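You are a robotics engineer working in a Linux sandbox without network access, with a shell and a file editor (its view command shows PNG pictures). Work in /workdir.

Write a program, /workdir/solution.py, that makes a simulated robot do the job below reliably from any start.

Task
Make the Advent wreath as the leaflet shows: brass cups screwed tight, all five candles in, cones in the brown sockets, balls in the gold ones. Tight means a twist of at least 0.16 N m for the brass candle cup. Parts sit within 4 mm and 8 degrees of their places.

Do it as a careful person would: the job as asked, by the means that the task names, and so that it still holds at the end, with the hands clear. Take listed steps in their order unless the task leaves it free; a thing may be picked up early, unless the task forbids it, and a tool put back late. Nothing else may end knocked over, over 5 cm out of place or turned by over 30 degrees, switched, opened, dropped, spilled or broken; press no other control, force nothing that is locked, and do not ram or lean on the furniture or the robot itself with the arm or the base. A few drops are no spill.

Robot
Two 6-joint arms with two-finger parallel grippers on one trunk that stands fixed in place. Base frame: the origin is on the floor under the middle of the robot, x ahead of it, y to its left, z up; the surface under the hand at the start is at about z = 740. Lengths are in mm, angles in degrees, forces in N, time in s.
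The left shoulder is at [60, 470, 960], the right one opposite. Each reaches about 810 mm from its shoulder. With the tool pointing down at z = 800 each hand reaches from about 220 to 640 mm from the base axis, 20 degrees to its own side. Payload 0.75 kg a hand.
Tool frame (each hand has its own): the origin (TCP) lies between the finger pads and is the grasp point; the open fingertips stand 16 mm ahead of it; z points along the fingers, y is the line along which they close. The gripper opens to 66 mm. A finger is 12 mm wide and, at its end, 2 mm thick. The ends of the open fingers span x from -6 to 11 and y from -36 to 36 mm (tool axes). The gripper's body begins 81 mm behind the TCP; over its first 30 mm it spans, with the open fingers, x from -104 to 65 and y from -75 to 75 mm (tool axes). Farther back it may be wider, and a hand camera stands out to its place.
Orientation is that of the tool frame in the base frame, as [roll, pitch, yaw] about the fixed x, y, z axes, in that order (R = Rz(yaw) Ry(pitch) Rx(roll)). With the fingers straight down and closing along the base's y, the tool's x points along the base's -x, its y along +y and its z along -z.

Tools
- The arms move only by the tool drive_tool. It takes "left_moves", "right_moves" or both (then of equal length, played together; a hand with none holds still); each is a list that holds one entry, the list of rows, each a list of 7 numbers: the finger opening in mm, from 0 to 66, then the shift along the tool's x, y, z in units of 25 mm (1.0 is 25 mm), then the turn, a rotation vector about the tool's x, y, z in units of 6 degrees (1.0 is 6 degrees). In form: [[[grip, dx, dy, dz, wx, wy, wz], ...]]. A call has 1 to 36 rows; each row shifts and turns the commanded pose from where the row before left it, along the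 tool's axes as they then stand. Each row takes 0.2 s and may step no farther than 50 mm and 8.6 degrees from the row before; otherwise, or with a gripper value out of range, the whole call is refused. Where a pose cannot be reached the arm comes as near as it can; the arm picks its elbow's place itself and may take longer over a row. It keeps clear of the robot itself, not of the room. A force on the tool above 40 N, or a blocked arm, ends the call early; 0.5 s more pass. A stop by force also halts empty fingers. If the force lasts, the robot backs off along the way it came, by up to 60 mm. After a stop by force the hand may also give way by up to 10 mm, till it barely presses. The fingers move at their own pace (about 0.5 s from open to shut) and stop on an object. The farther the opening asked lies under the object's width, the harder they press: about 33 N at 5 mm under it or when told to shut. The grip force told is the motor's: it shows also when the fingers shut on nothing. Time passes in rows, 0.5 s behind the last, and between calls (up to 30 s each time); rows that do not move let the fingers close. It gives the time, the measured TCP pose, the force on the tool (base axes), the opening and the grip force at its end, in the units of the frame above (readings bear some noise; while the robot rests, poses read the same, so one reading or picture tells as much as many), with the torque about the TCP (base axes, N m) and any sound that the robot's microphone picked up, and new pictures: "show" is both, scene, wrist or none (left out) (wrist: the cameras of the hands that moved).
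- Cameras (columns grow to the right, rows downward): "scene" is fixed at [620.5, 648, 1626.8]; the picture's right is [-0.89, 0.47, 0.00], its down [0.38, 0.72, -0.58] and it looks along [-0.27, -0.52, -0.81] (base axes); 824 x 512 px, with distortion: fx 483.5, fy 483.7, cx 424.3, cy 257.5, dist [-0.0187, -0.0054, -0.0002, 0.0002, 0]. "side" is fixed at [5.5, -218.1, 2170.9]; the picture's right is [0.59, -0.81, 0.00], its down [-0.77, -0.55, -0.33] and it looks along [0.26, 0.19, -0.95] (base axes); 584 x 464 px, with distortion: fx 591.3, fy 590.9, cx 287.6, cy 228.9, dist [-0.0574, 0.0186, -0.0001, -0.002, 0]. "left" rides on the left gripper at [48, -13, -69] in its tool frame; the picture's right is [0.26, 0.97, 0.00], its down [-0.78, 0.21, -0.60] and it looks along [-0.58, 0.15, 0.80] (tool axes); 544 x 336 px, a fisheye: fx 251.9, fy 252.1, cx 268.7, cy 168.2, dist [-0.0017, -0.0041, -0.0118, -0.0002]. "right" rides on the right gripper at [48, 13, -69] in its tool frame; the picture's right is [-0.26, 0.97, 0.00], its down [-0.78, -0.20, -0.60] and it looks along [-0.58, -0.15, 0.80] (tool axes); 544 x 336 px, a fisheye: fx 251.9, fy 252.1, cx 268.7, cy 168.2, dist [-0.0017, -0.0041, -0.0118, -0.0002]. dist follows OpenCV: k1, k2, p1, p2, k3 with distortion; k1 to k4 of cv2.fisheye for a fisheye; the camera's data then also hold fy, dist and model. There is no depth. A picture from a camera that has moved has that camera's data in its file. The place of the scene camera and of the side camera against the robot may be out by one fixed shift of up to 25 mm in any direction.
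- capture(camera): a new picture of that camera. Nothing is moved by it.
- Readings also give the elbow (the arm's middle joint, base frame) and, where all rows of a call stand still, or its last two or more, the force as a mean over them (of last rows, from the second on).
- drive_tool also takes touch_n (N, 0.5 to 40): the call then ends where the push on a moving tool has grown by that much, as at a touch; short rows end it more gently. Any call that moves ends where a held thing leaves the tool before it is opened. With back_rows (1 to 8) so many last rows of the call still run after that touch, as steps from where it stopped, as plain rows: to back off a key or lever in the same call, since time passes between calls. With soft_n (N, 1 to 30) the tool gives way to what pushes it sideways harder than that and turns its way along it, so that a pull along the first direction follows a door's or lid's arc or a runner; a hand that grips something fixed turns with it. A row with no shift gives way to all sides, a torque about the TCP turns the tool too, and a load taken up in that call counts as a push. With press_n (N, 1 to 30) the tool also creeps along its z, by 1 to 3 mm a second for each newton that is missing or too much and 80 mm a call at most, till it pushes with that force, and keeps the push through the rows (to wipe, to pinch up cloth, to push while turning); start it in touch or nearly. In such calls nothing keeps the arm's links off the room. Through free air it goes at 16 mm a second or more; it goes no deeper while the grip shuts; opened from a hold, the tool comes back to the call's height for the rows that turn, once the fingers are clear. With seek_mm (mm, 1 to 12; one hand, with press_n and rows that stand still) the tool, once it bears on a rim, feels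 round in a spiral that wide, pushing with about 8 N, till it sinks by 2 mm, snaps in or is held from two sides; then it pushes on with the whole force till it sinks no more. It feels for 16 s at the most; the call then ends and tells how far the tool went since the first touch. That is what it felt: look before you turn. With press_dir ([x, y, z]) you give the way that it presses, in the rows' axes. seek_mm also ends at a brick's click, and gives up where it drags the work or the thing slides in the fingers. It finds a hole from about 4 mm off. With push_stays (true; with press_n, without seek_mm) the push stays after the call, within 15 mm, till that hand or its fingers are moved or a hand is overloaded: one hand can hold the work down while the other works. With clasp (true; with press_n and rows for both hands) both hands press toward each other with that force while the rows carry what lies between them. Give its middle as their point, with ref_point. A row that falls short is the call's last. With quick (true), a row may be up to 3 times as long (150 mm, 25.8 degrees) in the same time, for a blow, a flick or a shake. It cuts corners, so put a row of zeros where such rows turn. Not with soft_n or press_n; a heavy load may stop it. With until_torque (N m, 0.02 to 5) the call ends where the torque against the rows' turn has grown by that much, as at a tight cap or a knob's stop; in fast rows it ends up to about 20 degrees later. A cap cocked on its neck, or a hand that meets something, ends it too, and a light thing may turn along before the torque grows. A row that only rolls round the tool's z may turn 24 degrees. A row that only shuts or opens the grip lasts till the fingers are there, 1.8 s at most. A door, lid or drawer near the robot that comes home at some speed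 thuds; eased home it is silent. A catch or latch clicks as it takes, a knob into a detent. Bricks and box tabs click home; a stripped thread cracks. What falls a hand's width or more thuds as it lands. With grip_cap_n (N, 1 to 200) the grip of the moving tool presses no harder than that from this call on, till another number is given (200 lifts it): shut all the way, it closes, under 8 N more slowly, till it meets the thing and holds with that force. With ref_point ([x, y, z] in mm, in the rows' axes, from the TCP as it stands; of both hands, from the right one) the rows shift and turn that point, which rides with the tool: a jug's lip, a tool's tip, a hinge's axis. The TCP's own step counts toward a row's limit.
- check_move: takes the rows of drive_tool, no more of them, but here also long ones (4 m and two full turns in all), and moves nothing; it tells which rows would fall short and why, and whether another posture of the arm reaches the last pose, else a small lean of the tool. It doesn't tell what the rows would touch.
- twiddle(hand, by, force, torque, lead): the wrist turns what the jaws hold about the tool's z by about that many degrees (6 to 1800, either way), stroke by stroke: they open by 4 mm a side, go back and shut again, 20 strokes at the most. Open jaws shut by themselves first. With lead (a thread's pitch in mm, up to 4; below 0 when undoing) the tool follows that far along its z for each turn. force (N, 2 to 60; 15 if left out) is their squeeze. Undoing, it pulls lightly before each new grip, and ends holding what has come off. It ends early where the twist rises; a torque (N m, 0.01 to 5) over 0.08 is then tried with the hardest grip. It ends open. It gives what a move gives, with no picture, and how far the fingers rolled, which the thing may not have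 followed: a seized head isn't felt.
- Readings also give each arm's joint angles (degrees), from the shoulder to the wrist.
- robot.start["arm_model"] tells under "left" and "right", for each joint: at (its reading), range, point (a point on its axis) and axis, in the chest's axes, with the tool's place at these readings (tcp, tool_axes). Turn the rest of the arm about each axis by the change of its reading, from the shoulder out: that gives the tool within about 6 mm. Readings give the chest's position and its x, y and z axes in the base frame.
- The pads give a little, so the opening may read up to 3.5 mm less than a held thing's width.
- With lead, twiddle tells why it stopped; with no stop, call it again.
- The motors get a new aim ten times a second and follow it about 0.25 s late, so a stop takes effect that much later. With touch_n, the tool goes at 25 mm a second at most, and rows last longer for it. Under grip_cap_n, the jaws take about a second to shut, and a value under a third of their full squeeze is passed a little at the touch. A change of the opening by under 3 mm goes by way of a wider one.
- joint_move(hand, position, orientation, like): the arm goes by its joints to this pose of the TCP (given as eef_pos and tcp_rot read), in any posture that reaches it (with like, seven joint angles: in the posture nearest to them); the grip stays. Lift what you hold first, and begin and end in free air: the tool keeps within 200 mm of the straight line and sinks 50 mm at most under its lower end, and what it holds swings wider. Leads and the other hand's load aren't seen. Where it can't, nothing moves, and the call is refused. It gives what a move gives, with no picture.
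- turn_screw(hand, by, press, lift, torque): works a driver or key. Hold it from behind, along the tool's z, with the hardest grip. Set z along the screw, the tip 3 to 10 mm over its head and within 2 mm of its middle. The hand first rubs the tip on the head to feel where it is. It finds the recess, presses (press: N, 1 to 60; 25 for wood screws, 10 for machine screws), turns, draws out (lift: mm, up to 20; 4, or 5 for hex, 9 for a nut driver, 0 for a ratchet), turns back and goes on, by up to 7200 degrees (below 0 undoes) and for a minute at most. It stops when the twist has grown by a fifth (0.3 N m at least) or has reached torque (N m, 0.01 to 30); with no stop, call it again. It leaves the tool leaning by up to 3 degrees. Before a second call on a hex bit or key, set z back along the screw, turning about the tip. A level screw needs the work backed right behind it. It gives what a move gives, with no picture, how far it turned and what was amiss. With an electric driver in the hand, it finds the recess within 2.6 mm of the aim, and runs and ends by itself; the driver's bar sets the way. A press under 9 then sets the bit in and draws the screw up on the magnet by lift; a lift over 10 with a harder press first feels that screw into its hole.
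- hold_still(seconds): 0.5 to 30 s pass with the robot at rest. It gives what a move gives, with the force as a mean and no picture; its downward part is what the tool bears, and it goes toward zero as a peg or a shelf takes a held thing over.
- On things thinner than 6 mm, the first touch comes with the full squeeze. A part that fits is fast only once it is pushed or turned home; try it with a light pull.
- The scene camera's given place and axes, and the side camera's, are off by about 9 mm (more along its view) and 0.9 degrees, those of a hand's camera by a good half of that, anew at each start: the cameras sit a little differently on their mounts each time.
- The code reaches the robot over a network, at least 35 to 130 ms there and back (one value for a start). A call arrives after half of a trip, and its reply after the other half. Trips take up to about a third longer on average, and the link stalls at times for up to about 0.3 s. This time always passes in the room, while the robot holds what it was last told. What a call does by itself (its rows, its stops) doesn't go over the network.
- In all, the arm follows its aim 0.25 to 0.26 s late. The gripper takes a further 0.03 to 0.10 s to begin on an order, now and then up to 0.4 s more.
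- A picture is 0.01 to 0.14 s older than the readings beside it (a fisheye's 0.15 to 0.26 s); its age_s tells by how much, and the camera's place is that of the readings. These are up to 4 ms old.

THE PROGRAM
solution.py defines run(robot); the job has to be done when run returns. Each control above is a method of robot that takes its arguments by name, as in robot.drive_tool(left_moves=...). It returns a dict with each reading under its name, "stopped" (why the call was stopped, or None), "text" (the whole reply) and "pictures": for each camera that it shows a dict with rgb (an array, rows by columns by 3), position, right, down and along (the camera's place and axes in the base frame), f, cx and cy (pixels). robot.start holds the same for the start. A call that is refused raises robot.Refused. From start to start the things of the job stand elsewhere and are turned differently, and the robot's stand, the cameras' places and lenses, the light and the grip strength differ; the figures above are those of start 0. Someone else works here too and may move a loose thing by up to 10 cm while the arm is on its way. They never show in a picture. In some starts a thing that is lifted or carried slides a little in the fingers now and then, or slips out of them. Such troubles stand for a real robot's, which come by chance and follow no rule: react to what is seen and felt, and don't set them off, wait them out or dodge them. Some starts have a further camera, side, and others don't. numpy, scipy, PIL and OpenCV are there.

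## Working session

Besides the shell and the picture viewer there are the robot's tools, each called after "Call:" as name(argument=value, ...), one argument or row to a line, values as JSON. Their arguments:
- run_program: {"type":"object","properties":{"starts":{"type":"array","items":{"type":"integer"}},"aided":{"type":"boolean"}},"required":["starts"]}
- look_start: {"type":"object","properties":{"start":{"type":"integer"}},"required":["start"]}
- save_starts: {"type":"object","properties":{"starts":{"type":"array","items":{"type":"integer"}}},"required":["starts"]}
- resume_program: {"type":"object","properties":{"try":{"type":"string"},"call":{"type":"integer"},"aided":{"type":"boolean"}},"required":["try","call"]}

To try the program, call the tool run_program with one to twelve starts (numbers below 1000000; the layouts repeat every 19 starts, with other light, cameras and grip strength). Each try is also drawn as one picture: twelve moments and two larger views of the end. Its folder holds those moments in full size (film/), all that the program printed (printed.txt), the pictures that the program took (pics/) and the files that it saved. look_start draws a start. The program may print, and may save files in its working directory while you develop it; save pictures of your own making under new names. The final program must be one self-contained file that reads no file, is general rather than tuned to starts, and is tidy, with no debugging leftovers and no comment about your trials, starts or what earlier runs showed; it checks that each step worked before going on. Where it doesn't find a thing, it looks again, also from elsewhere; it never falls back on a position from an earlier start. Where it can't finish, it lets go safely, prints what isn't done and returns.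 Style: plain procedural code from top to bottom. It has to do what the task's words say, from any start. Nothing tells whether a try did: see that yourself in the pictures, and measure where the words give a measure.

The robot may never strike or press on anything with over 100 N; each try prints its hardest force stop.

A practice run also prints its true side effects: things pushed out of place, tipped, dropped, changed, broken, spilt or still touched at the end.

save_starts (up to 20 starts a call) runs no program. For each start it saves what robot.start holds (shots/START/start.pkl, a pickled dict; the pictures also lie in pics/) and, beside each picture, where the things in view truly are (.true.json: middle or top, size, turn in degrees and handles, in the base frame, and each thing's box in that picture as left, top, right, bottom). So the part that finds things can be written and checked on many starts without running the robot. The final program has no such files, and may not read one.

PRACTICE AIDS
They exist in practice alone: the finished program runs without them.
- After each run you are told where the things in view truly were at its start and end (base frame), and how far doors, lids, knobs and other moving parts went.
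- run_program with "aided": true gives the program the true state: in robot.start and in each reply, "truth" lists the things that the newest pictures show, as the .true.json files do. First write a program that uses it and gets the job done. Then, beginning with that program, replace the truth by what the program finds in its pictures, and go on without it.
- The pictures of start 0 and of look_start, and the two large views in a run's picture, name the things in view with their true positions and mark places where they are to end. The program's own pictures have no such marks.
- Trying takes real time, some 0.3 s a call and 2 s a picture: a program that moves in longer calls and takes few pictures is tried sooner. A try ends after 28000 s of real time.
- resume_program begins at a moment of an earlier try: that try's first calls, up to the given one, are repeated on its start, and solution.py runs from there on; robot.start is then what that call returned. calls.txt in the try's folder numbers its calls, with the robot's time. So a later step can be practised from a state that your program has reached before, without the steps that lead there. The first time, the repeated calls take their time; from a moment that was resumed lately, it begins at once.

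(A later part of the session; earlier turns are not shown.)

```bash
cd /workdir/dev; cat p7_skills.py
```

```text
# ---------------------------------------------------------------- picking up and putting in

# Sideways offsets (mm) for one try after another at a hole that the part does not enter.
SEARCH = [(0, 0), (-0.5, 0), (-1, 0), (0.5, 0), (0, 1), (0, -1), (0, 0), (-1.5, 1), (-1.5, -1), (1.5, 1), (1.5, -1),
          (-2.5, 0), (0, 0), (1.5, 0)]


def locate(hand, thing, off_by):
    """Look at a part from close by and correct its pose."""
    view = look(hand)
    if thing["kind"] in PICKS and not standing(thing):
        found = fit_lying([with_depth(view, thing)], thing, off_by, (70, 86, 97, 111, 135, 180))
    else:
        found = fit_resting([with_depth(view, thing)], thing, off_by, close=True)
    DEBUG(hand, 'locate', thing['kind'], view, found, thing['p'], found['axis'])
    if found["share"] < 0.45 or found["count"] < 20:
        raise Trouble("a %s is not where it was thought to be" % thing["kind"])
    thing.update(p=found["p"], axis=found["axis"])


def fit_held(hand, view, slide, swing, turn=0.0, above=-1.0):
    """Fit the held part, which may have slid (mm) and swung (degrees) between the pads, beginning with a turn."""
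    thing, R = held_part(hand, view["tool"]), view["tool"][1]
    kind, axes = thing["kind"], np.kron(np.eye(2), R)
    if ARM[hand]["width"] < GRIP[kind][2] / 4:
        ARM[hand]["held"] = None
        raise Trouble("a part slipped out of the %s hand" % hand)
    axis = from_vector(np.radians(turn) * R[:, 1]) @ thing["axis"]
    lean = swing if kind in PICKS else min(swing, 1.0)
    found = fit_part([view], new_part(kind, thing["p"] + GRIP[kind][0] * (thing["axis"] - axis), axis),
                     axes @ doubt([slide, min(slide, 1.0), slide], [lean, swing, lean]) @ axes.T,
                     max(2.0, 1.3 * slide), above, "rose" if kind == "candle" else None)
    sides, end = (found["good"][found["label"] == label] for label in (1, 2))
    found["whole"] = kind not in PICKS or (sides.sum() > 0.6 * len(sides) + 1 and end.sum() > 0.5 * len(end) + 1)
    return found


def clearly_better(found, than):
    return found["count"] > 1.15 * than["count"] + 5


def take_held(hand, view, found):
    p, R = view["tool"]
    ARM[hand]["held"].update(p=R.T @ (found["p"] - p), axis=R.T @ found["axis"])


def measure_held(hand, view, over_table=False):
    """See how the part lies in the fingers; returns whether all of it, with its stem, was made out."""
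    pick, fits = ARM[hand]["held"]["kind"] in PICKS, [fit_held(hand, view, 1.5, 3.0)]
    if over_table or not pick:
        fits.append(fit_held(hand, view, 7.0, 10.0))
    if over_table and not fits[0]["whole"]:
        fits += [fit_held(hand, view, 3.0, 8.0, turn) for turn in (-12, 12, -24, 24, -36, 36)]
    other = max(fits, key=lambda f: (f["whole"], f["count"]))
    found = other if other["whole"] > fits[0]["whole"] or clearly_better(other, fits[0]) else fits[0]
    before = ARM[hand]["held"]["p"]
    if found["whole"]:
        take_held(hand, view, found)
    held = ARM[hand]['held']; DEBUG(hand, 'held', held['kind'], view, found, [f['count'] * (1 if f['whole'] else -1) for f in fits], 'SLID' * (found is not fits[0]), before, held['p'], held['axis'], ARM[hand]['width'])
    return found["whole"]


def watch_held(hand, view):
    """Over the ring, where a pick's stem hardly shows: follow a slide of the held part; returns whether it has moved."""
    kind = ARM[hand]["held"]["kind"]
    if kind == "candle":
        return not measure_held(hand, view)
    still, slid, swung = (fit_held(hand, view, *freedom) for freedom in ((0.1, 0.15), (7.0, 0.15), (7.0, 10.0)))
    found = swung if kind not in PICKS and clearly_better(swung, slid) else slid
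    before = ARM[hand]["held"]["p"]
    if clearly_better(found, still):
        take_held(hand, view, found)
    held = ARM[hand]['held']; DEBUG(hand, 'held', held['kind'], view, found if clearly_better(found, still) else still, [f['count'] for f in (still, slid, swung)], 'SLID' * clearly_better(found, still), before, held['p'], held['axis'], ARM[hand]['width'])
    return clearly_better(found, still) or (swung["whole"] and clearly_better(swung, still))


def lacks_wick(view, pillar):
    """Whether this picture shows the upper end of a standing pillar, and no wick on it."""
    top = pillar["p"] + SHAPE["pillar"][-1][1] * pillar["axis"]
    if not standing(pillar) or unit(view["c"] - top)[2] < 0.6:
        return False
    X, Y = np.meshgrid(*[np.arange(-12, 12.1, 0.5)] * 2)
    light = np.log(sample(view["image"], project(view, top + np.stack([X, Y, 0 * X], -1))).mean(2) + 12)
    thin_and_dark = cv2.morphologyEx(cv2.GaussianBlur(light, (0, 0), 0.8), cv2.MORPH_BLACKHAT, np.ones((7, 7), np.uint8))
    DEBUG('   wick', thin_and_dark[8:-8, 8:-8].max())
    return thin_and_dark[8:-8, 8:-8].max() < 0.07


def hover_over(hand, thing, R):
    """Bring the open fingers near a part and see just where it is."""
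    travel(hand, hover_point(thing, R), R, opening(hand, thing, reachable(hand, grip_point(thing, R), R)))
    locate(hand, thing, 7)


def close_in(hand, thing, R):
    """Bring the open fingers round a part, aiming by the hand's camera."""
    if np.linalg.norm(hover_point(thing, R) - ARM[hand]["p"]) > 5:
        move(hand, hover_point(thing, R), R, step=15)
    move(hand, grip_point(thing, R) - 3 * R[:, 2], R, step=15)
    locate(hand, thing, 2.5)
    if np.linalg.norm(grip_point(thing, R) - ARM[hand]["p"]) > 14:
        raise Trouble("the fingers did not get round a %s" % thing["kind"])
    settle(hand, np.zeros(3), grip_point(thing, R), across=1.2, height=2.0)


def pick_up(hand, thing, angle):
    """Grip and lift a part; returns False if it proves to be turned otherwise than thought, which needs another plan."""
    arm, kind = ARM[hand], thing["kind"]
    height, width = grip_height(thing), GRIP[kind][2]
    park(OTHER[hand])
    DEBUG('pick', hand, kind, thing['p'], thing['axis'], thing['place'], angle)
    R, expected = choose_grasp(hand, thing, angle)[1], thing["axis"]
    hover_over(hand, thing, R)
    if kind == "pillar" and lacks_wick(arm["view"], thing):
        thing.update(p=thing["p"] + SHAPE[kind][-1][1] * thing["axis"], axis=-thing["axis"], place=None)
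    if thing["axis"] @ expected < np.cos(np.radians(10)):
        thing["surprises"] = thing.get("surprises", 0) + 1
        if thing["surprises"] < 4:
            return False
    close_in(hand, thing, R)
    p, R = here(hand)
    drive(hand, [arm["q"]], 0, rest=3)
    DEBUG('   gripped', arm['width'], arm['squeeze'])
    if abs(arm["width"] - width) > 6:
        raise Trouble("the fingers did not close well on a %s" % kind)
    axis = unit(R.T @ thing["axis"] * [1, kind in PICKS, 1])
    middle = R.T @ (thing["p"] + height * thing["axis"] - p) * [1, 0, 1]
    arm["held"] = {"kind": kind, "p": middle - height * axis, "axis": axis, "angle": angle}
    forget(thing)
    rise(hand, 45, step=12)
    return True


def holding(hand, foot, R, axis=UP):
    """The tool pose near this attitude that holds the part along this axis with its foot at this point."""
    held = ARM[hand]["held"]
    for _ in range(2):
        R = from_vector(np.cross(R @ held["axis"], axis)) @ R
    return foot - R @ held["p"], R


def see_ring(view, off_by=4.0):
    """Fit the ring in this picture and take over its pose; returns whether it was seen."""
    found = fit([with_depth(view)], ring_edges, *WORLD["ring"], doubt([off_by, off_by, 1.0], [0.3, 0.3, off_by / 4]),
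                (max(5, 3 * off_by), max(4, 2 * off_by), 4, 3))
    DEBUG(view['hand'], 'ring', view, found, np.degrees(to_vector(found['R'])))
    if found["share"] < 0.5 or found["count"] < 25:
        return False
    set_ring(found["p"], found["R"])
    view["ring"] = found["p"], found["R"]
    return True


def look_for_ring(hand):
    """Find the ring again from high above."""
    centre = WORLD["ring"][0]
    yaw = bearing(hand, centre)
    reach = min(np.linalg.norm((centre - shoulder(hand))[:2]) - 130, 470)
    travel(hand, np.r_[(shoulder(hand) + reach * radial(np.radians(yaw)))[:2], 1040], pointing(yaw, 15))
    find_ring([look(hand)])


def mouth_in(view, kind, place):
    """The middle of a place's mouth, as this posture of the arm sees it."""
    p, R = view["ring"]
    return p + R @ (MOUTH[kind] * UP + (0 if place == CENTRE else PLACES[place]))


def landmarks(hand, place, pose):
    """How much of the ring near a place the hand's camera would see from this tool pose."""
    view, (p, R) = ARM[hand]["view"], pose
    points = np.array([spot(k, 30) for k in range(13)])
    uv = project(view, view["tool"][0] + (points - p) @ R @ view["tool"][1].T)
    return sample(view["free"], uv[None])[0] @ (60 / (60 + np.linalg.norm(points - spot(place, 30), axis=1)))


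def choose_landing(hand, goal):
    """The tool attitude that best brings the held part into the pose of the goal: (merit, attitude), or None."""
    held, options = ARM[hand]["held"], []
    clearance = clearance_gauge(hand, narrow(held["kind"]))
    for R in attitudes(hand, goal, np.degrees(np.arctan2(-held["axis"][0], -held["axis"][2]))):
        p, R = holding(hand, goal["p"], R, goal["axis"])
        back, above = p - hover_distance(goal) * R[:, 2], (p + 50 * UP, R)
        worth = merit(hand, [(p, R), ((p + back) / 2, R), (back, R), above], clearance)
        if worth is not None and goal["place"] is not None:
            worth += 2 * min(2.0, landmarks(hand, goal["place"], above))
        options.append((worth, R))
    return best_of(options)


def find_rest(hand, tilts):
    """Where and how to leave the held part on the bare table, at the first of these tilts that can be had."""
    goals = rests(hand, ARM[hand]["held"]["kind"], tilts)
    for goal in goals + [dict(goal, p=goal["p"] + 10 * UP) for goal in goals]:
        if (choose_landing(hand, goal) or [0])[0] > 4:
            return goal
    raise Trouble("there is no room on the table")


def inspect_held(hand):
    """Measure a held pick over the bare table, where its dark stem shows."""
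    for _ in range(2):
        goal = find_rest(hand, [0, 70])
        travel(hand, *holding(hand, goal["p"] + 35 * UP, choose_landing(hand, goal)[1], goal["axis"]))
        if measure_held(hand, look(hand), over_table=True):
            return
    raise Trouble("the stem of the held %s does not show" % goal["kind"])


def choose_place(hand, wanted):
    """The wanted place or, if the held part cannot be brought there, another free one; with the tool's attitude."""
    kind = ARM[hand]["held"]["kind"]
    for place in sorted(set(usable(kind)) - set(mounted(kind)), key=lambda k: k != wanted):
        landing = choose_landing(hand, part_at(kind, place))
        if landing:
            return place, landing[1]
        WORLD["fell short"].append((hand, ARM[hand]["held"]["angle"], place))
    raise Trouble("the %s cannot be brought to a place" % kind)


def viewpoint(hand, place, R):
    """A pose near a place from which the camera sees the ring past the held part."""
    held, back = ARM[hand]["held"], unit(R[:, 0] * [1, 1, 0])
    above = spot(place, MOUTH[held["kind"]] + 26)
    pose, cup = holding(hand, above, R), held["kind"] == "cup"
    aside = holding(hand, above + (4 * UP - 25 * back if cup else 45 * UP + 70 * back), R)
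    DEBUG('   landmarks', landmarks(hand, place, pose), landmarks(hand, place, aside))
    if cup or landmarks(hand, place, pose) < 1.3:
        return pose if merit(hand, [aside], clearance_gauge(hand, 30, held=held)) is None else aside
    return pose


def line_up(hand, place):
    """Bring the held part upright just above a place; returns the place and its mouth."""
    kind, inspected = ARM[hand]["held"]["kind"], False
    for _ in range(4):
        place, R = choose_place(hand, place)
        travel(hand, *viewpoint(hand, place, R))
        view = look(hand)
        if watch_held(hand, view) and kind in PICKS and not inspected:
            inspect_held(hand)
            inspected = True
        elif see_ring(view):
            mouth = mouth_in(view, kind, place)
            p, R = holding(hand, mouth + 20 * UP, R)
            travel(hand, p, R) if np.linalg.norm(p - ARM[hand]["p"]) > 50 else move(hand, p, R, step=15)
            move(hand, *holding(hand, mouth + 7 * UP, R), step=8)
            view = look(hand)
            watch_held(hand, view)
            return place, mouth_in(view, kind, place) if see_ring(view, 1.0) else mouth
        else:
            look_for_ring(hand)
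    raise Trouble("the %s could not be lined up with its place" % kind)


def lower(hand, point, depth):
    """Lower the held part in short steps to this point and up to so much deeper, till it bears on something."""
    foot, push = ARM[hand]["held"]["p"], 2.5
    reached = point[2] - tip_at(hand, foot)[2]
    while reached < depth + 5 and push < 8:
        nudge(hand, foot, point - (reached + 3) * UP, step=4, push=push)
        before, reached = reached, point[2] - tip_at(hand, foot)[2]
        push = 2.5 if reached > before + 1 else push + 3 + 3 * (ARM[hand]["wrench"][2] > 4.5)
        DEBUG('   lower', tip_at(hand, foot) - point, ARM[hand]['wrench'][:3])


def head_is_home(hand, place):
    """Whether the held pick's head shows just where it is when the stem has gone inside the socket, not beside it."""
    view, kind = look(hand), ARM[hand]["held"]["kind"]
    found = max((fit_held(hand, view, 3.0, 10.0, turn, above=23) for turn in (0, -20, 20)), key=lambda f: f["count"])
    if not see_ring(view, 1.5):
        return True
    off = found["p"] + MIDDLE[kind] * (found["axis"] - UP) - mouth_in(view, kind, place) + (MOUTH[kind] - SEAT[kind]) * UP
    DEBUG('head', kind, view, found, off, tilt_of(found), tilt_of(held_part(hand)))
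    return found["share"] > 0.56 and np.hypot(off[0], off[1]) < 4


def is_in(hand, mouth, depth):
    """Whether the held part has gone to the bottom of the hole at this mouth."""
    held, pressed = ARM[hand]["held"], here(hand)
    kind = held["kind"]
    if kind == "cup":
        watch_held(hand, look(hand))
    miss = min((p + R @ held["p"] - mouth for p, R in (pressed, here(hand))), key=lambda miss: miss[2])
    DEBUG('try', kind, miss)
    return min(0.68 * depth, 11) < -miss[2] < depth + 4 and np.hypot(miss[0], miss[1]) < (3.5 if kind == "cup" else 6)


def let_go(hand, thing):
    """Open the fingers and draw back from a part."""
    arm = ARM[hand]
    arm["held"] = None
    WORLD["things"].append(thing)
    drive(hand, [arm["q"]], rest=1)
    set_grip(hand, opening(hand, thing, arm["q"]))
    p, R = here(hand)
    back = p - hover_distance(thing) * R[:, 2]
    if joints_for(hand, back, R) is None:
        rise(hand, back[2] - p[2], step=15)
    else:
        move(hand, back, R, step=15)


def check_seat(hand, thing):
    """Look whether a part that was let go sits right."""
    view = look(hand)
    see_ring(view, 8 if thing["home"] else 4)
    found = fit_seated([with_depth(view, thing)], thing)
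    DEBUG('placed', thing['kind'], view, found, found['off'], tilt_of(found), TRUTH(thing['p']))
    if found["share"] < 0.4 or not found["sits"]:
        thing["home"] = False
        raise Trouble("the %s does not sit right" % thing["kind"])


def put_in(hand, place):
    """Set the held part into a place, push it home and check that it sits."""
    held = ARM[hand]["held"]
    kind = held["kind"]
    depth = MOUTH[kind] - SEAT[kind] - THREAD * (kind == "cup")
    if kind != "candle" and not measure_held(hand, look(hand)):
        inspect_held(hand)
    DEBUG('place', hand, kind, place)
    times_down = 0
    for out, across in SEARCH:
        place, mouth = line_up(hand, place)
        DEBUG_SPOIL(hand)
        aim = mouth + rot_z(ARM[hand]["q"][0]) @ [out - 0.4, across, 0]
        settle(hand, held["p"], aim + 2 * UP, across=0.8)
        lower(hand, aim, depth)
        if is_in(hand, mouth, depth):
            times_down += 1
            if kind not in PICKS or times_down > 3 or head_is_home(hand, place):
                break
        rise(hand, mouth[2] + 25 - tip_at(hand, held["p"])[2], step=8)
        if kind in PICKS:
            inspect_held(hand)
    else:
        raise Trouble("the %s did not go into its place" % kind)
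    thing = new_part(kind, spot(place, MOUTH[kind] - depth), place=place)
    let_go(hand, thing)
    check_seat(hand, thing)
    thing["home"] = kind != "cup"


def set_down(hand, goal):
    """Leave the held part on the table in the pose of the goal."""
    landing = choose_landing(hand, goal) or choose_landing(hand, goal := find_rest(hand, STEADY_TILTS[goal["kind"]]))
    DEBUG('set down', goal['p'], goal['axis'])
    travel(hand, *holding(hand, goal["p"] + 35 * UP, landing[1], goal["axis"]))
    measure_held(hand, look(hand), over_table=True)
    move(hand, *holding(hand, goal["p"] + 8 * UP, landing[1], goal["axis"]), step=8)
    lower(hand, goal["p"], 0)
    let_go(hand, at_rest(goal))


def free_hand(hand):
    """After trouble: set down what the hand holds, or else open the fingers and rise."""
    arm = ARM[hand]
    if not parked(hand):
        drive(hand, [arm["q"]], None if arm["held"] else max(arm["grip"], arm["width"] + 14), rest=1)
        rise(hand, 70)
    anchor(hand)
    if arm["held"]:
        set_down(hand, find_rest(hand, STEADY_TILTS[arm["held"]["kind"]]))


# ---------------------------------------------------------------- screwing the cups tight

SCREWER = "right"
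# The twist to reach (N m), with room above the 0.16 asked, and the least that counts.
TWIST_AIM, TWIST_LEAST = 0.23, 0.18
ROLLS = np.arange(-160, 161, 10)
# The point between the fingers' ends, and how far (degrees) they turn between two spokes before they touch one.
FINGER_ENDS, SPOKE_PLAY = np.array([3.5, 0.0, 16.0]), 18.0


def free_sweep(point, ignore=None):
    """The longest range (degrees) through which the wrist can roll above a stud at this point."""
    R = pointing(bearing(SCREWER, point))
    q, above = (joints_for(SCREWER, np.r_[point[:2], TABLE + z], R) for z in (56, 110))
    if q is None or above is None or q[2] < np.radians(36):
        return 0, 0
    clearance = clearance_gauge(SCREWER, 42, (ignore,))
    blocked = [-1] + [k for k, a in enumerate(ROLLS) if clearance(np.r_[q[:5], np.radians(a)]) < 8] + [len(ROLLS)]
    first, last = max(zip(blocked, blocked[1:]), key=lambda pair: pair[1] - pair[0])
    return (ROLLS[first + 1], ROLLS[last - 1]) if last - first > 2 else (0, 0)


def dish_pose(yaw, pitch, height, spare=0.0):
    """The tool's pose with the ends of the open fingers either side of the dish, at this height."""
    R, ends = pointing(yaw, pitch), spot(CENTRE, height + 5.5 * np.sin(np.radians(pitch)))
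    return ends + spare * radial(np.radians(bearing(SCREWER, ends))) - R @ FINGER_ENDS, R


def choose_stroke(degrees):
    """How to turn the ring by all or some of this angle: the tool's first yaw, its pitch and the angle."""
    clearance, options = clearance_gauge(SCREWER, OPEN), []
    for stroke in degrees * np.array([1, 0.6, 0.3]):
        sweep = stroke + SPOKE_PLAY * np.sign(stroke)
        for yaw in np.degrees(to_vector(WORLD["ring"][1])[2]) + np.arange(45, 360, 90):
            for pitch in range(0, 25, 4):
                poses = [dish_pose(yaw + s * sweep, pitch, z) for s, z in ((1, 40), (0.5, 40), (0, 40), (0, 60))]
                worth = merit(SCREWER, poses, clearance)
                if worth is not None and all(joints_for(SCREWER, *dish_pose(yaw + s * sweep, pitch, 60, 8)) is not None
                                             for s in (0, 1)):
                    options.append((worth - pitch / 4 + 8 * stroke / degrees, (yaw, pitch, stroke)))
    if not options:
        raise Trouble("the ring cannot be reached to turn it")
    return best_of(options)[1]


def turn_ring(degrees):
    """Put the open fingers down between the spokes and turn the ring anticlockwise by one stroke."""
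    hand = SCREWER
    park(OTHER[hand])
    yaw, pitch, degrees = choose_stroke(degrees)
    sweep = degrees + SPOKE_PLAY * np.sign(degrees)
    travel(hand, *dish_pose(yaw, pitch, 60), OPEN)
    if not see_ring(look(hand)):
        raise Trouble("the ring is not where it was")
    move(hand, *dish_pose(yaw, pitch, 30), step=10)
    see_ring(look(hand), 1.0)
    for height in (26, 19, 12, 6, 1.5):
        p, R = dish_pose(yaw, pitch, height)
        settle(hand, FINGER_ENDS, p + R @ FINGER_ENDS, across=0.9, height=1.0, tries=3)
    DEBUG('dish', yaw, pitch, ARM[hand]['wrench'], tip_at(hand, FINGER_ENDS) - spot(CENTRE, 0))
    if tip_at(hand, FINGER_ENDS)[2] - (p + R @ FINGER_ENDS)[2] < 3.5:
        follow(hand, [reachable(hand, *dish_pose(yaw + s * sweep, pitch, 1.0)) for s in np.linspace(0.05, 1, 20)])
        DEBUG('turned', degrees, ARM[hand]['width'], ARM[hand]['wrench'], tip_at(hand, FINGER_ENDS) - spot(CENTRE, 0))
        move(hand, *dish_pose(yaw + sweep - 8 * np.sign(degrees), pitch, 2.0))
        set_ring(WORLD["ring"][0], rot_z(np.radians(degrees)) @ WORLD["ring"][1])
    rise(hand, 50, step=10)
    if not see_ring(look(hand), 10):
        look_for_ring(hand)


def workable(studs, degrees):
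    """Those of these studs that the wrist could work on from straight above, were the ring turned so far."""
    p, R = WORLD["ring"]
    set_ring(p + 8 * radial(np.radians(bearing(SCREWER, p))) * bool(degrees), rot_z(np.radians(degrees)) @ R)
    sweeps = {k: np.ptp(free_sweep(spot(k, 0), mounted("cup").get(k))) for k in studs}
    set_ring(p, R)
    return [k for k in studs if sweeps[k] >= (220 if degrees else 160)]


def ring_turn():
    return np.degrees(to_vector(WORLD["ring"][1] @ WORLD["ring at first"].T)[2])


def handy_turn():
    """The angle, close to how the ring stood at first, at which the farthest cup is nearest to a hand."""
    def farthest(degrees):
        cups = WORLD["ring"][0] + PLACES[2::3] @ (rot_z(np.radians(degrees)) @ WORLD["ring at first"]).T
        return max(600, cdist(cups[:, :2], [shoulder(hand)[:2] for hand in SIDE]).min(1).max()) + 0.3 * abs(degrees)
    return min(range(-14, 15, 2), key=farthest)


def turn_ring_to(degrees):
    """Turn the ring in strokes till it stands at this angle from how it stood at first."""
    for _ in range(10):
        left = (degrees - ring_turn() + 180) % 360 - 180
        DEBUG('ring turn', ring_turn(), left, TRUTH(WORLD['ring'][0]))
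        if abs(left) < 6:
            return
        turn_ring(left / np.ceil(abs(left) / 64))
    raise Trouble("the ring does not turn")


def tighten(hand, idle):
    """Turn on in small steps while pressing down; returns the twist reached beyond the wrist's own friction."""
    arm, twists = ARM[hand], []
    nudge(hand, np.zeros(3), arm["p"] - 2.5 * UP)
    while len(twists) < 8 and (len(twists) < 3 or np.mean(twists[-3:]) < TWIST_AIM):
        roll(hand, 2.5, 3)
        twists.append(arm["wrench"][5] - idle)
    DEBUG('   twists', np.array(twists), idle, arm['wrench'])
    return np.mean(twists[-3:])


def screw_tight(cup):
    """Turn a cup home in strokes of the wrist and measure its twist."""
    hand, arm = SCREWER, ARM[SCREWER]
    low, high = free_sweep(cup["p"], cup)
    R = pointing(bearing(hand, cup["p"]))
    now = np.degrees(arm["q"][5]) if np.linalg.norm(arm["p"] - cup["p"]) < 150 else 0
    R = R @ rot_z(np.radians(np.clip(now, low, high)))
    hover_over(hand, cup, R)
    close_in(hand, cup, R)
    turned, idle, enough = 0, 0.1, TWIST_AIM
    while turned < 2000:
        set_grip(hand, 40)
        roll(hand, low - np.degrees(arm["q"][5]), 23)
        set_grip(hand, 0)
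        if abs(arm["width"] - GRIP["cup"][2]) > 4:
            raise Trouble("the fingers did not close well on a cup")
        stopped = roll(hand, high - low - 15, 12 if turned < 500 else 9, until_torque=0.12)
        turned += max(60, np.degrees(arm["q"][5]) - low)
        DEBUG('stroke', turned, arm['p'] - cup['p'], arm['wrench'], arm['width'], stopped and stopped[:60])
        if not stopped:
            idle = np.clip(arm["wrench"][5], 0.07, 0.12)
            continue
        enough = max(TWIST_LEAST, enough - 0.015)
        if tighten(hand, idle) >= enough:
            forget(cup)
            let_go(hand, cup)
            DEBUG('tight', turned)
            cup["home"] = True
            return check_seat(hand, cup)
    raise Trouble("a cup does not get tight")
```

```bash
cd /workdir/dev; cat p8_run.py; cat p6_plan.py
```

```text
# ---------------------------------------------------------------- the job

STEPS = ("cup", "pillar", "cone", "ball", "candle")
NAMES = {"cup": "brass cups screwed tight", "pillar": "pillar candle in the dish", "cone": "cones in the brown sockets",
         "ball": "balls in the gold sockets", "candle": "red candles in the cups"}


def carry(route, kind):
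    if route is None:
        WORLD["band"] = BARE_BAND
        raise Trouble("no loose %s is within reach" % kind)
    hand, thing, angle, goal = route
    if not pick_up(hand, thing, angle):
        return
    if goal["place"] is None:
        set_down(hand, goal)
    else:
        put_in(hand, goal["place"])


def astray(things):
    """Those of these parts that lie on or inside the ring."""
    return [t for t in things if np.linalg.norm((middle_of(t) - WORLD["ring"][0])[:2]) < RING_RADIUS + 40]


def bring_round(degrees):
    """Turn the ring, and look again if that may have carried a loose part along."""
    carried = astray([t for kind in STEPS for t in loose(kind)])
    turn_ring_to(degrees)
    if carried:
        survey()


def next_cup():
    """Screw a cup tight, or bring one to a stud, or turn the ring to bring studs within reach."""
    studs = workable(unfinished("cup"), 0)
    for stud in studs:
        if stud in mounted("cup"):
            return screw_tight(mounted("cup")[stud])
    for cups in (astray(loose("cup")), loose("cup") if studs else []):
        route = best_route(cups, studs) or best_shift(cups, studs or BELONGS["cup"])
        if route:
            return carry(route, "cup")
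    if studs:
        return carry(None, "cup")
    turn = max(range(-180, 181, 15), key=lambda a: (len(workable(unfinished("cup"), a)), -abs(a)))
    if not turn:
        raise Trouble("no stud can be brought within reach")
    bring_round(ring_turn() + turn)


def next_part(kind):
    """Fill the place farthest from the loose parts, or else lay an awkward part down anew."""
    parts, supplier = mounted(kind), shoulder("left" if kind in PICKS else "right")
    places = [k for k in unfinished(kind) if k in usable(kind)]
    for place in sorted(places, key=lambda k: (k not in parts, -np.linalg.norm(spot(k, 0) - supplier))):
        route = relayed_route(kind, place, 18) or relayed_route(kind, place, 6)
        if route:
            return carry(route, kind)
    carry(best_shift(loose(kind), places) or best_shift(loose(kind), usable(kind)), kind)


def recover(trouble):
    """Free the hands and look at everything again."""
    print("Trouble:", trouble)
    DEBUG('TROUBLE', trouble)
    WORLD["failures"] += [(hand, *here(hand)) for hand in SIDE if not parked(hand)]
    for hand in SIDE:
        free_hand(hand)
    survey()


def next_action(abandoned):
    """Do what comes next by the leaflet; returns False when nothing is left."""
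    steps = [kind for kind in STEPS if kind not in abandoned and set(unfinished(kind)) & set(usable(kind))]
    WORLD["step"] = steps[0] if steps else None
    if WORLD["step"] == "cup":
        next_cup()
    elif abs(ring_turn()) > 22 and "turn" not in abandoned and not mounted("pillar"):
        WORLD["step"] = "turn"
        bring_round(handy_turn())
    elif steps:
        next_part(steps[0])
    else:
        return False
    return True


def assemble():
    """Work through the leaflet, looking again after each trouble and once more at the end."""
    troubles, trouble, checked = [], None, False
    for _ in range(150):
        try:
            if trouble:
                recover(trouble)
                trouble = None
            if next_action([step for step in troubles if troubles.count(step) >= 7] + DEBUG_SKIP()):
                checked = False
            elif checked:
                return
            else:
                survey()
                checked = True
        except Trouble as error:
            trouble = error
            troubles.append(WORLD["step"])
            if troubles.count(WORLD["step"]) > 9:
                return


def withdraw(hand):
    """Leave the hand empty and clear of the work."""
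    for _ in range(3):
        try:
            free_hand(hand)
            return park(hand)
        except Trouble as trouble:
            print("Trouble:", trouble)


def run(robot):
    begin(robot)
    try:
        calibrate()
        WORLD.update({"ring at first": WORLD["ring"][1], "wall": WORLD["ring"][0][1] - WALL_FROM_RING})
        survey()
        DEBUG_PREPARE()
        assemble()
    except Trouble as trouble:
        print("Trouble:", trouble)
    for hand in SIDE:
        withdraw(hand)
    DEBUG('END')
    for kind in STEPS:
        if unfinished(kind):
            print("Not done: %s (%d missing)" % (NAMES[kind], len(unfinished(kind))))


# ---------------------------------------------------------------- keeping clear

WALL_FROM_RING = 620.0
CRUISE = TABLE + 150
# Sections of a finger: tool z, least and greatest tool x, inner and outer face beyond the pad.
FINGER_SECTIONS = [(16, -2, 9, 0, 2), (5, -6, 12, 0.5, 7), (-8, -11, 15, 1, 13), (-22, -17, 19, 2, 19),
                   (-36, -22, 24, 3, 25), (-50, -28, 28, 4, 28), (-65, -26, 22, 4, 26)]
FINGER_BALLS = np.array([(x, y, z, 1) for z, x0, x1, *faces in FINGER_SECTIONS for y in faces
                         for x in np.linspace(x0, x1, int((x1 - x0) / 14) + 2)], float)
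BODY_BALLS = np.array([(x, y, -85, 13) for x in (-16, 10) for y in np.linspace(-65, 65, 9)]
                      + [(x, y, -117, 21) for x in (-100, -72) for y in (-10, 10)]
                      + [(-45, 0, -122, 16), (-8, 0, -118, 30), (0, 0, -160, 42), (0, 0, -200, 40)], float)


def arm_balls(hand, q, width, held=None):
    """Balls (x, y, z, radius) that cover the hand, what it holds and the forearm."""
    p, R, joints, _ = chain(hand, q + ARM[hand]["offset"])
    side = -13 * SIDE[hand]
    finger = FINGER_BALLS + [0, width / 2, 0, 0]
    balls = [finger, finger * [1, -1, 1, 1], BODY_BALLS, [(55, side, -83, 13), (35, side, -90, 12)]]
    if held:
        balls.append([(*(held["p"] + max(z, 0.7 * r) * held["axis"]), r) for r, z in SLICES[held["kind"]]])
    balls = np.concatenate(balls)
    balls[:, :3] = p + balls[:, :3] @ R.T
    forearm = [(*(joints[3] + s * (joints[2] - joints[3])), 42) for s in (0.2, 0.4, 0.6, 0.8, 1.0)]
    return np.vstack([balls, forearm])


def posts(ignore=()):
    """The ring and the parts, as upright cylinders (x, y, radius, top)."""
    rows = [(*spot(k, 0)[:2], 7.5, TABLE + SOCKET_TOP) for k in range(12) if k % 3 < 2]
    rows += [(*spot(k, 0)[:2], WORLD["band"], TABLE + 21) for k in range(12)] + [(*spot(CENTRE, 0)[:2], 31, TABLE + 23)]
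    for thing in WORLD["things"]:
        if not any(thing is t for t in ignore):
            lean, widest = np.hypot(*thing["axis"][:2]), 0
            for r, z in SLICES[thing["kind"]][::-1]:
                x, y, z = thing["p"] + z * thing["axis"]
                if r > widest or not standing(thing):
                    rows.append((x, y, r, z + r * lean))
                widest = max(widest, r)
    return np.array(rows)


def clearance_gauge(hand, width, ignore=(), held=None, other_too=False):
    """A function of the joint angles: the least gap between this arm and everything else."""
    cylinders, other = posts(ignore), ARM[OTHER[hand]]
    beside = arm_balls(OTHER[hand], other["q"], other["width"])[::2]

    def clearance(q):
        balls = arm_balls(hand, q, width, held)
        P, r = balls[:, :3], balls[:, 3]
        out = cdist(P[:, :2], cylinders[:, :2]) - cylinders[:, 2]
        over = P[:, 2:] - cylinders[:, 3]
        from_foot = np.abs(P - shoulder(hand)) - [FOOT_SIZE, FOOT_SIZE, FOOT_TOP - shoulder(hand)[2]]
        gaps = [np.where((out > 0) & (over > 0), np.sqrt(out ** 2 + over ** 2), np.maximum(out, over)).min(1),
                np.maximum(P[:, 0] - PLATFORM_EDGE, P[:, 2] - PLATFORM_TOP), P[:, 2] - TABLE + 8,
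                np.linalg.norm(np.maximum(from_foot, 0), axis=1), P[:, 1] - WORLD["wall"], leaflet_distance(P)]
        gaps += [np.maximum(*box_distance(name, P)) + 3 for name in WORLD["boxes"]]
        if other_too:
            gaps.append((cdist(P, beside[:, :3]) - beside[:, 3]).min(1) - 10)
        return (np.min(gaps, 0) - r).min()
    return clearance


def upward(hand, q, height, step=25.0):
    """Joint angles straight up to a tool height, drawing in where the arm gets too short."""
    p, R = forward(hand, q + ARM[hand]["offset"])
    path = [q]
    for z in np.linspace(p[2], height, int(max(0, height - p[2]) / step + 0.8) + 1)[1:]:
        p[2] = z
        for _ in range(12):
            q = joints_for(hand, p, R)
            if q is not None and np.abs(q - path[-1]).max() < 0.5:
                path.append(q)
                break
            p = p - 5 * radial(path[-1][0])
        else:
            break
    return path


def rise(hand, by, step=25.0):
    follow(hand, upward(hand, ARM[hand]["q"], ARM[hand]["p"][2] + by, step)[1:])


def travel(hand, p, R, grip=None):
    """Go up, across and down to a pose, by the lowest way that keeps clear of everything."""
    arm = ARM[hand]
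    if arm["adrift"]:
        anchor(hand)
    goal = reachable(hand, p, R)
    clearance = clearance_gauge(hand, max(arm["width"], grip or 0), held=arm["held"], other_too=True)
    leaving, arriving = min(clearance(arm["q"]), 14) - 4, min(clearance(goal), 14) - 4
    lowest = CRUISE if not arm["held"] and np.linalg.norm((p - arm["p"])[:2]) > 70 else 0
    ways = []
    for height in np.arange(max(p[2], arm["p"][2], lowest), 1160, 25):
        up, down = upward(hand, arm["q"], height), upward(hand, goal, height)[::-1]
        ends = min([clearance(q) - leaving for q in up] + [clearance(q) - arriving for q in down])
        for drawn_in in (0, 1, 2):
            middle = (up[-1] + down[0]) / 2 + drawn_in * np.radians([0, -12, 14, 0, 0, 0])
            across = between(hand, up[-1], middle) + between(hand, middle, down[0]) if drawn_in else \
                between(hand, up[-1], down[0])
            margin = min([ends] + [clearance(q) - 20 for q in [up[-1]] + across])
            ways.append((margin, up[1:] + across + down[1:]))
            if margin >= 0:
                break
        if margin >= 0:
            break
    margin, path = max(ways, key=lambda way: way[0])
    if margin < 0: DEBUG('   tight way', margin, leaving, arriving)
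    if margin < -12:
        raise Trouble("the %s hand has no clear way to %s" % (hand, np.round(p)))
    stopped = follow(hand, path, grip)
    if stopped:
        raise Trouble("the %s hand was stopped: %s" % (hand, stopped))


def parked(hand):
    return bool(np.linalg.norm(ARM[hand]["p"] - parking(hand)[0]) < 30)


def park(hand):
    if not parked(hand):
        travel(hand, *parking(hand))


# ---------------------------------------------------------------- choosing grasps

# Where the pads meet a part (height on its axis, and how far ahead of the tool's origin), and its width there.
GRIP = {"cup": (26.0, 8.0, 28.0), "pillar": (80.0, 2.0, 50.0), "cone": (40.0, 5.0, 31.0), "ball": (48.0, 5.0, 38.0),
        "candle": (90.0, 9.0, 17.0)}
# Angles between tool and part at which the hand's camera sees the part's foot, the best first.
ANGLES = {"cup": (0, 12, 24), "pillar": (0, 10, 20), "cone": (20, 30, 40), "ball": (20, 30, 40), "candle": (10, 0, 20, 25)}
LYING_ANGLES = (40, 50, 60, 30)
# Angles for a part that is only laid down again; below zero the camera is on the side of its top.
SHIFT_ANGLES = (0, 20, 40, 46, 60, 75, 90, 110, 140, -20, -60, -75, -90, -110, -140)
# The tilts at which it may be let go; from a slant a cup falls on to its foot.
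SHIFT_TILTS = {"cup": (0, 35, 104), "pillar": (0, 90), "cone": (86, 111), "ball": (70, 97), "candle": (0, 91)}
STEADY_TILTS = dict(TILTS, cone=(86, 111, 0), ball=(70, 97, 0))


def narrow(kind):
    """The least opening that lets the fingers pass round a part."""
    return GRIP[kind][2] + 12


def opening(hand, thing, q):
    """How far to open the fingers round a part in this posture: wider where there is room."""
    gap = clearance_gauge(hand, narrow(thing["kind"]), (thing,))(q)
    return min(OPEN, narrow(thing["kind"]) + np.clip(2 * gap - 10, 0, 10))


def grip_height(thing):
    """Where along its axis a part is gripped; a pillar that stands on its head is taken near its foot."""
    return 20.0 if thing["kind"] == "pillar" and thing["axis"][2] < -0.95 else GRIP[thing["kind"]][0]


def grip_point(thing, R):
    """The tool's place for a grasp; slanting fingers take a cup higher up, to clear its wide base."""
    higher = min(4.0, 7 * np.linalg.norm(np.cross(thing["axis"], R[:, 2]))) * (thing["kind"] == "cup")
    return thing["p"] + (grip_height(thing) + higher) * thing["axis"] - GRIP[thing["kind"]][1] * R[:, 2]


def hover_distance(thing):
    """How far back along the tool the fingertips are clear of a part."""
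    height, ahead, width = GRIP[thing["kind"]]
    return (SHAPE[thing["kind"]][-1][1] - height if standing(thing) else width / 2) + 38 - ahead


def hover_point(thing, R):
    return grip_point(thing, R) - hover_distance(thing) * R[:, 2]


def merit(hand, poses, clearance):
    """How well the arm works through these tool poses, the first being the one that needs care; None if it cannot.
    A pose like those in which it has failed more than once counts for less."""
    postures = [joints_for(hand, *pose) for pose in poses]
    if any(q is None or q[4] < np.radians(18) or np.abs(q[[3, 5]]).max() > np.radians(162) for q in postures):
        return None
    gap = min(clearance(q) for q in postures)
    elbow, wrist, spin = np.degrees(postures[0][[2, 4, 5]])
    stretch = max(0, 44 - elbow, 32 - np.degrees(postures[-1][2]))
    failures = sum(h == hand and np.linalg.norm(p - poses[0][0]) < 110 and np.trace(R.T @ poses[0][1]) > 2.6
                   for h, p, R in WORLD["failures"])
    worth = min(gap, 12) - abs(spin) / 50 - stretch / 3 - max(0, 35 - wrist) / 3 - 6 * max(0, failures - 1)
    return worth if gap > 2 else None


def best_of(options):
    """The (merit, choice) pair of the highest merit, or None."""
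    return max((option for option in options if option[0] is not None), key=lambda option: option[0], default=None)


def grasp_merit(hand, thing, R, clearance):
    p, hover = grip_point(thing, R), hover_point(thing, R)
    return merit(hand, [(point, R) for point in (p, (p + hover) / 2, hover, p + 50 * UP)], clearance)


def attitudes(hand, thing, angle):
    """The tool's attitudes at this angle to a part's axis, with the fingers closing level."""
    x, y, z = thing["axis"]
    if abs(z) > 0.95:
        pitch = angle if z > 0 else angle % 360 - 180
        return [pointing(bearing(hand, thing["p"]) + turn, pitch) for turn in range(-150, 151, 15) if -50 < pitch < 100]
    tilt, heading = np.degrees([np.arccos(z), np.arctan2(y, x)])
    return [pointing(heading + 90 - 90 * s, angle - s * tilt) for s in (1, -1) if abs(angle - s * tilt) < 55]


def choose_grasp(hand, thing, angle, ignore=()):
    """The best attitude of the tool at this angle to a part: (merit, attitude), or None."""
    options = attitudes(hand, thing, angle)
    clearance = options and clearance_gauge(hand, narrow(thing["kind"]), (thing, *ignore))
    return best_of((grasp_merit(hand, thing, R, clearance), R) for R in options)


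def part_at(kind, place):
    """The part of this kind at a place of the ring, real or imagined."""
    return mounted(kind).get(place) or new_part(kind, spot(place, SEAT[kind]), place=place)


def seating_merit(hand, goal, angle, thing, spare):
    """How well a part gripped at this angle can be seated, with so many mm of reach to spare; None if it cannot."""
    farther = dict(goal, p=goal["p"] + spare * radial(np.radians(bearing(hand, goal["p"]))))
    worth, R = choose_grasp(hand, goal, angle, (thing,)) or (None, None)
    return worth if R is not None and grasp_merit(hand, farther, R, lambda q: 12) is not None else None


def best_route(things, places, spare=18.0):
    """The best way to take one of these parts to one of these places: (hand, part, angle, goal), or None."""
    routes, seatings = [], {}
    for thing in things:
        kind = thing["kind"]
        for hand in SIDE:
            for rank, angle in enumerate(ANGLES[kind] if standing(thing) else LYING_ANGLES * (kind in PICKS)):
                grasp = choose_grasp(hand, thing, angle)
                for place in places if grasp else ():
                    key, goal = (hand, angle, place, thing["place"]), part_at(kind, place)
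                    if key not in seatings:
                        seatings[key] = seating_merit(hand, goal, angle, thing, spare)
                    if seatings[key] is not None:
                        merits = grasp[0], seatings[key]
                        drawback = 0.7 * rank + 4 * WORLD["fell short"].count((hand, angle, place))
                        routes.append((min(merits) + 0.3 * max(merits) - drawback, (hand, thing, angle, goal)))
    return (best_of(routes) or (None, None))[1]


def relayed_route(kind, place, spare):
    """A route that fills a place; if no hand reaches both it and a loose part, one by way of a nearer place."""
    parts = mounted(kind)
    route = best_route([parts[place]] if place in parts else loose(kind), [place], spare)
    if route or place in parts:
        return route
    stages = [k for k in usable(kind) if best_route([part_at(kind, k)], [place], spare) and best_route(loose(kind), [k])]
    return best_route([parts[k] for k in stages if k in parts], [place], spare) or best_route(loose(kind), stages)


def clear_spots(hand, room, ignore=()):
    """A few points of the bare table within a hand's easy reach; those with this much room and near the ring first."""
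    X, Y = np.meshgrid(np.arange(240.0, 620, 20), np.arange(-560.0, 561, 20))
    points = np.stack([X.ravel(), Y.ravel(), np.full(X.size, TABLE)], -1)
    points = points[np.abs(np.linalg.norm((points - shoulder(hand))[:, :2], axis=1) - 420) < 140]
    cylinders, from_ring = posts(ignore), np.linalg.norm(points - WORLD["ring"][0], axis=1)
    gaps = np.min([(cdist(points[:, :2], cylinders[:, :2]) - cylinders[:, 2]).min(1), from_ring - RING_RADIUS,
                   points[:, 0] - PLATFORM_EDGE, points[:, 1] - WORLD["wall"], leaflet_distance(points)]
                  + [box_distance(name, points)[0] for name in WORLD["boxes"]], 0)
    spots = []
    for i in np.argsort(0.05 * from_ring - np.minimum(gaps, room)):
        if len(spots) < 4 and gaps[i] > room / 2 and all(np.linalg.norm(points[i] - s) > 70 for s in spots):
            spots.append(points[i])
    return spots


def rests(hand, kind, tilts, ignore=()):
    """Poses in which a hand might leave a part on the bare table."""
    return [resting(kind, point, heading, tilt) for tilt in tilts
            for point in clear_spots(hand, 60 + 0.25 * SHAPE[kind][-1][1] * (1 + (tilt > 0)), ignore)
            for heading in range(0, 360, 30 if tilt else 360)]


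def at_rest(goal):
    """Where a part that is let go in this pose ends."""
    return goal if tilt_of(goal) > 45 else new_part(goal["kind"], np.r_[goal["p"][:2], TABLE])


def best_shift(things, places):
    """A way to lay an awkward part down anew, so that a route opens, it is nearer upright or it is out of a
    tight spot; given like a route."""
    for thing in things:
        kind, ways, cramped = thing["kind"], [], True
        for hand in SIDE:
            grasps = [(angle, grasp[0]) for angle in SHIFT_ANGLES for grasp in [choose_grasp(hand, thing, angle)] if grasp]
            cramped &= all(worth < 6 for _, worth in grasps)
            for goal in rests(hand, kind, SHIFT_TILTS[kind], (thing,)) if grasps else ():
                way = best_of((min(worth, landing[0]) - abs(angle - tilt_of(thing) * np.sign(angle)) / 20, angle)
                              for angle, worth in grasps for landing in [choose_grasp(hand, goal, angle, (thing,))] if landing)
                if way:
                    ways.append((way[0] - tilt_of(goal), (hand, thing, way[1], goal)))
        ways = [way for _, way in sorted(ways, key=lambda way: -way[0])]
        for some in (ways[:12], ways[12:]):
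            ends = [at_rest(way[3]) for way in some]
            route = best_route(ends, places)
            if route:
                return next(way for way, end in zip(some, ends) if end is route[1])
        if ways and (cramped or tilt_of(ways[0][3]) < tilt_of(thing) - 30):
            return ways[0]
    return None
```

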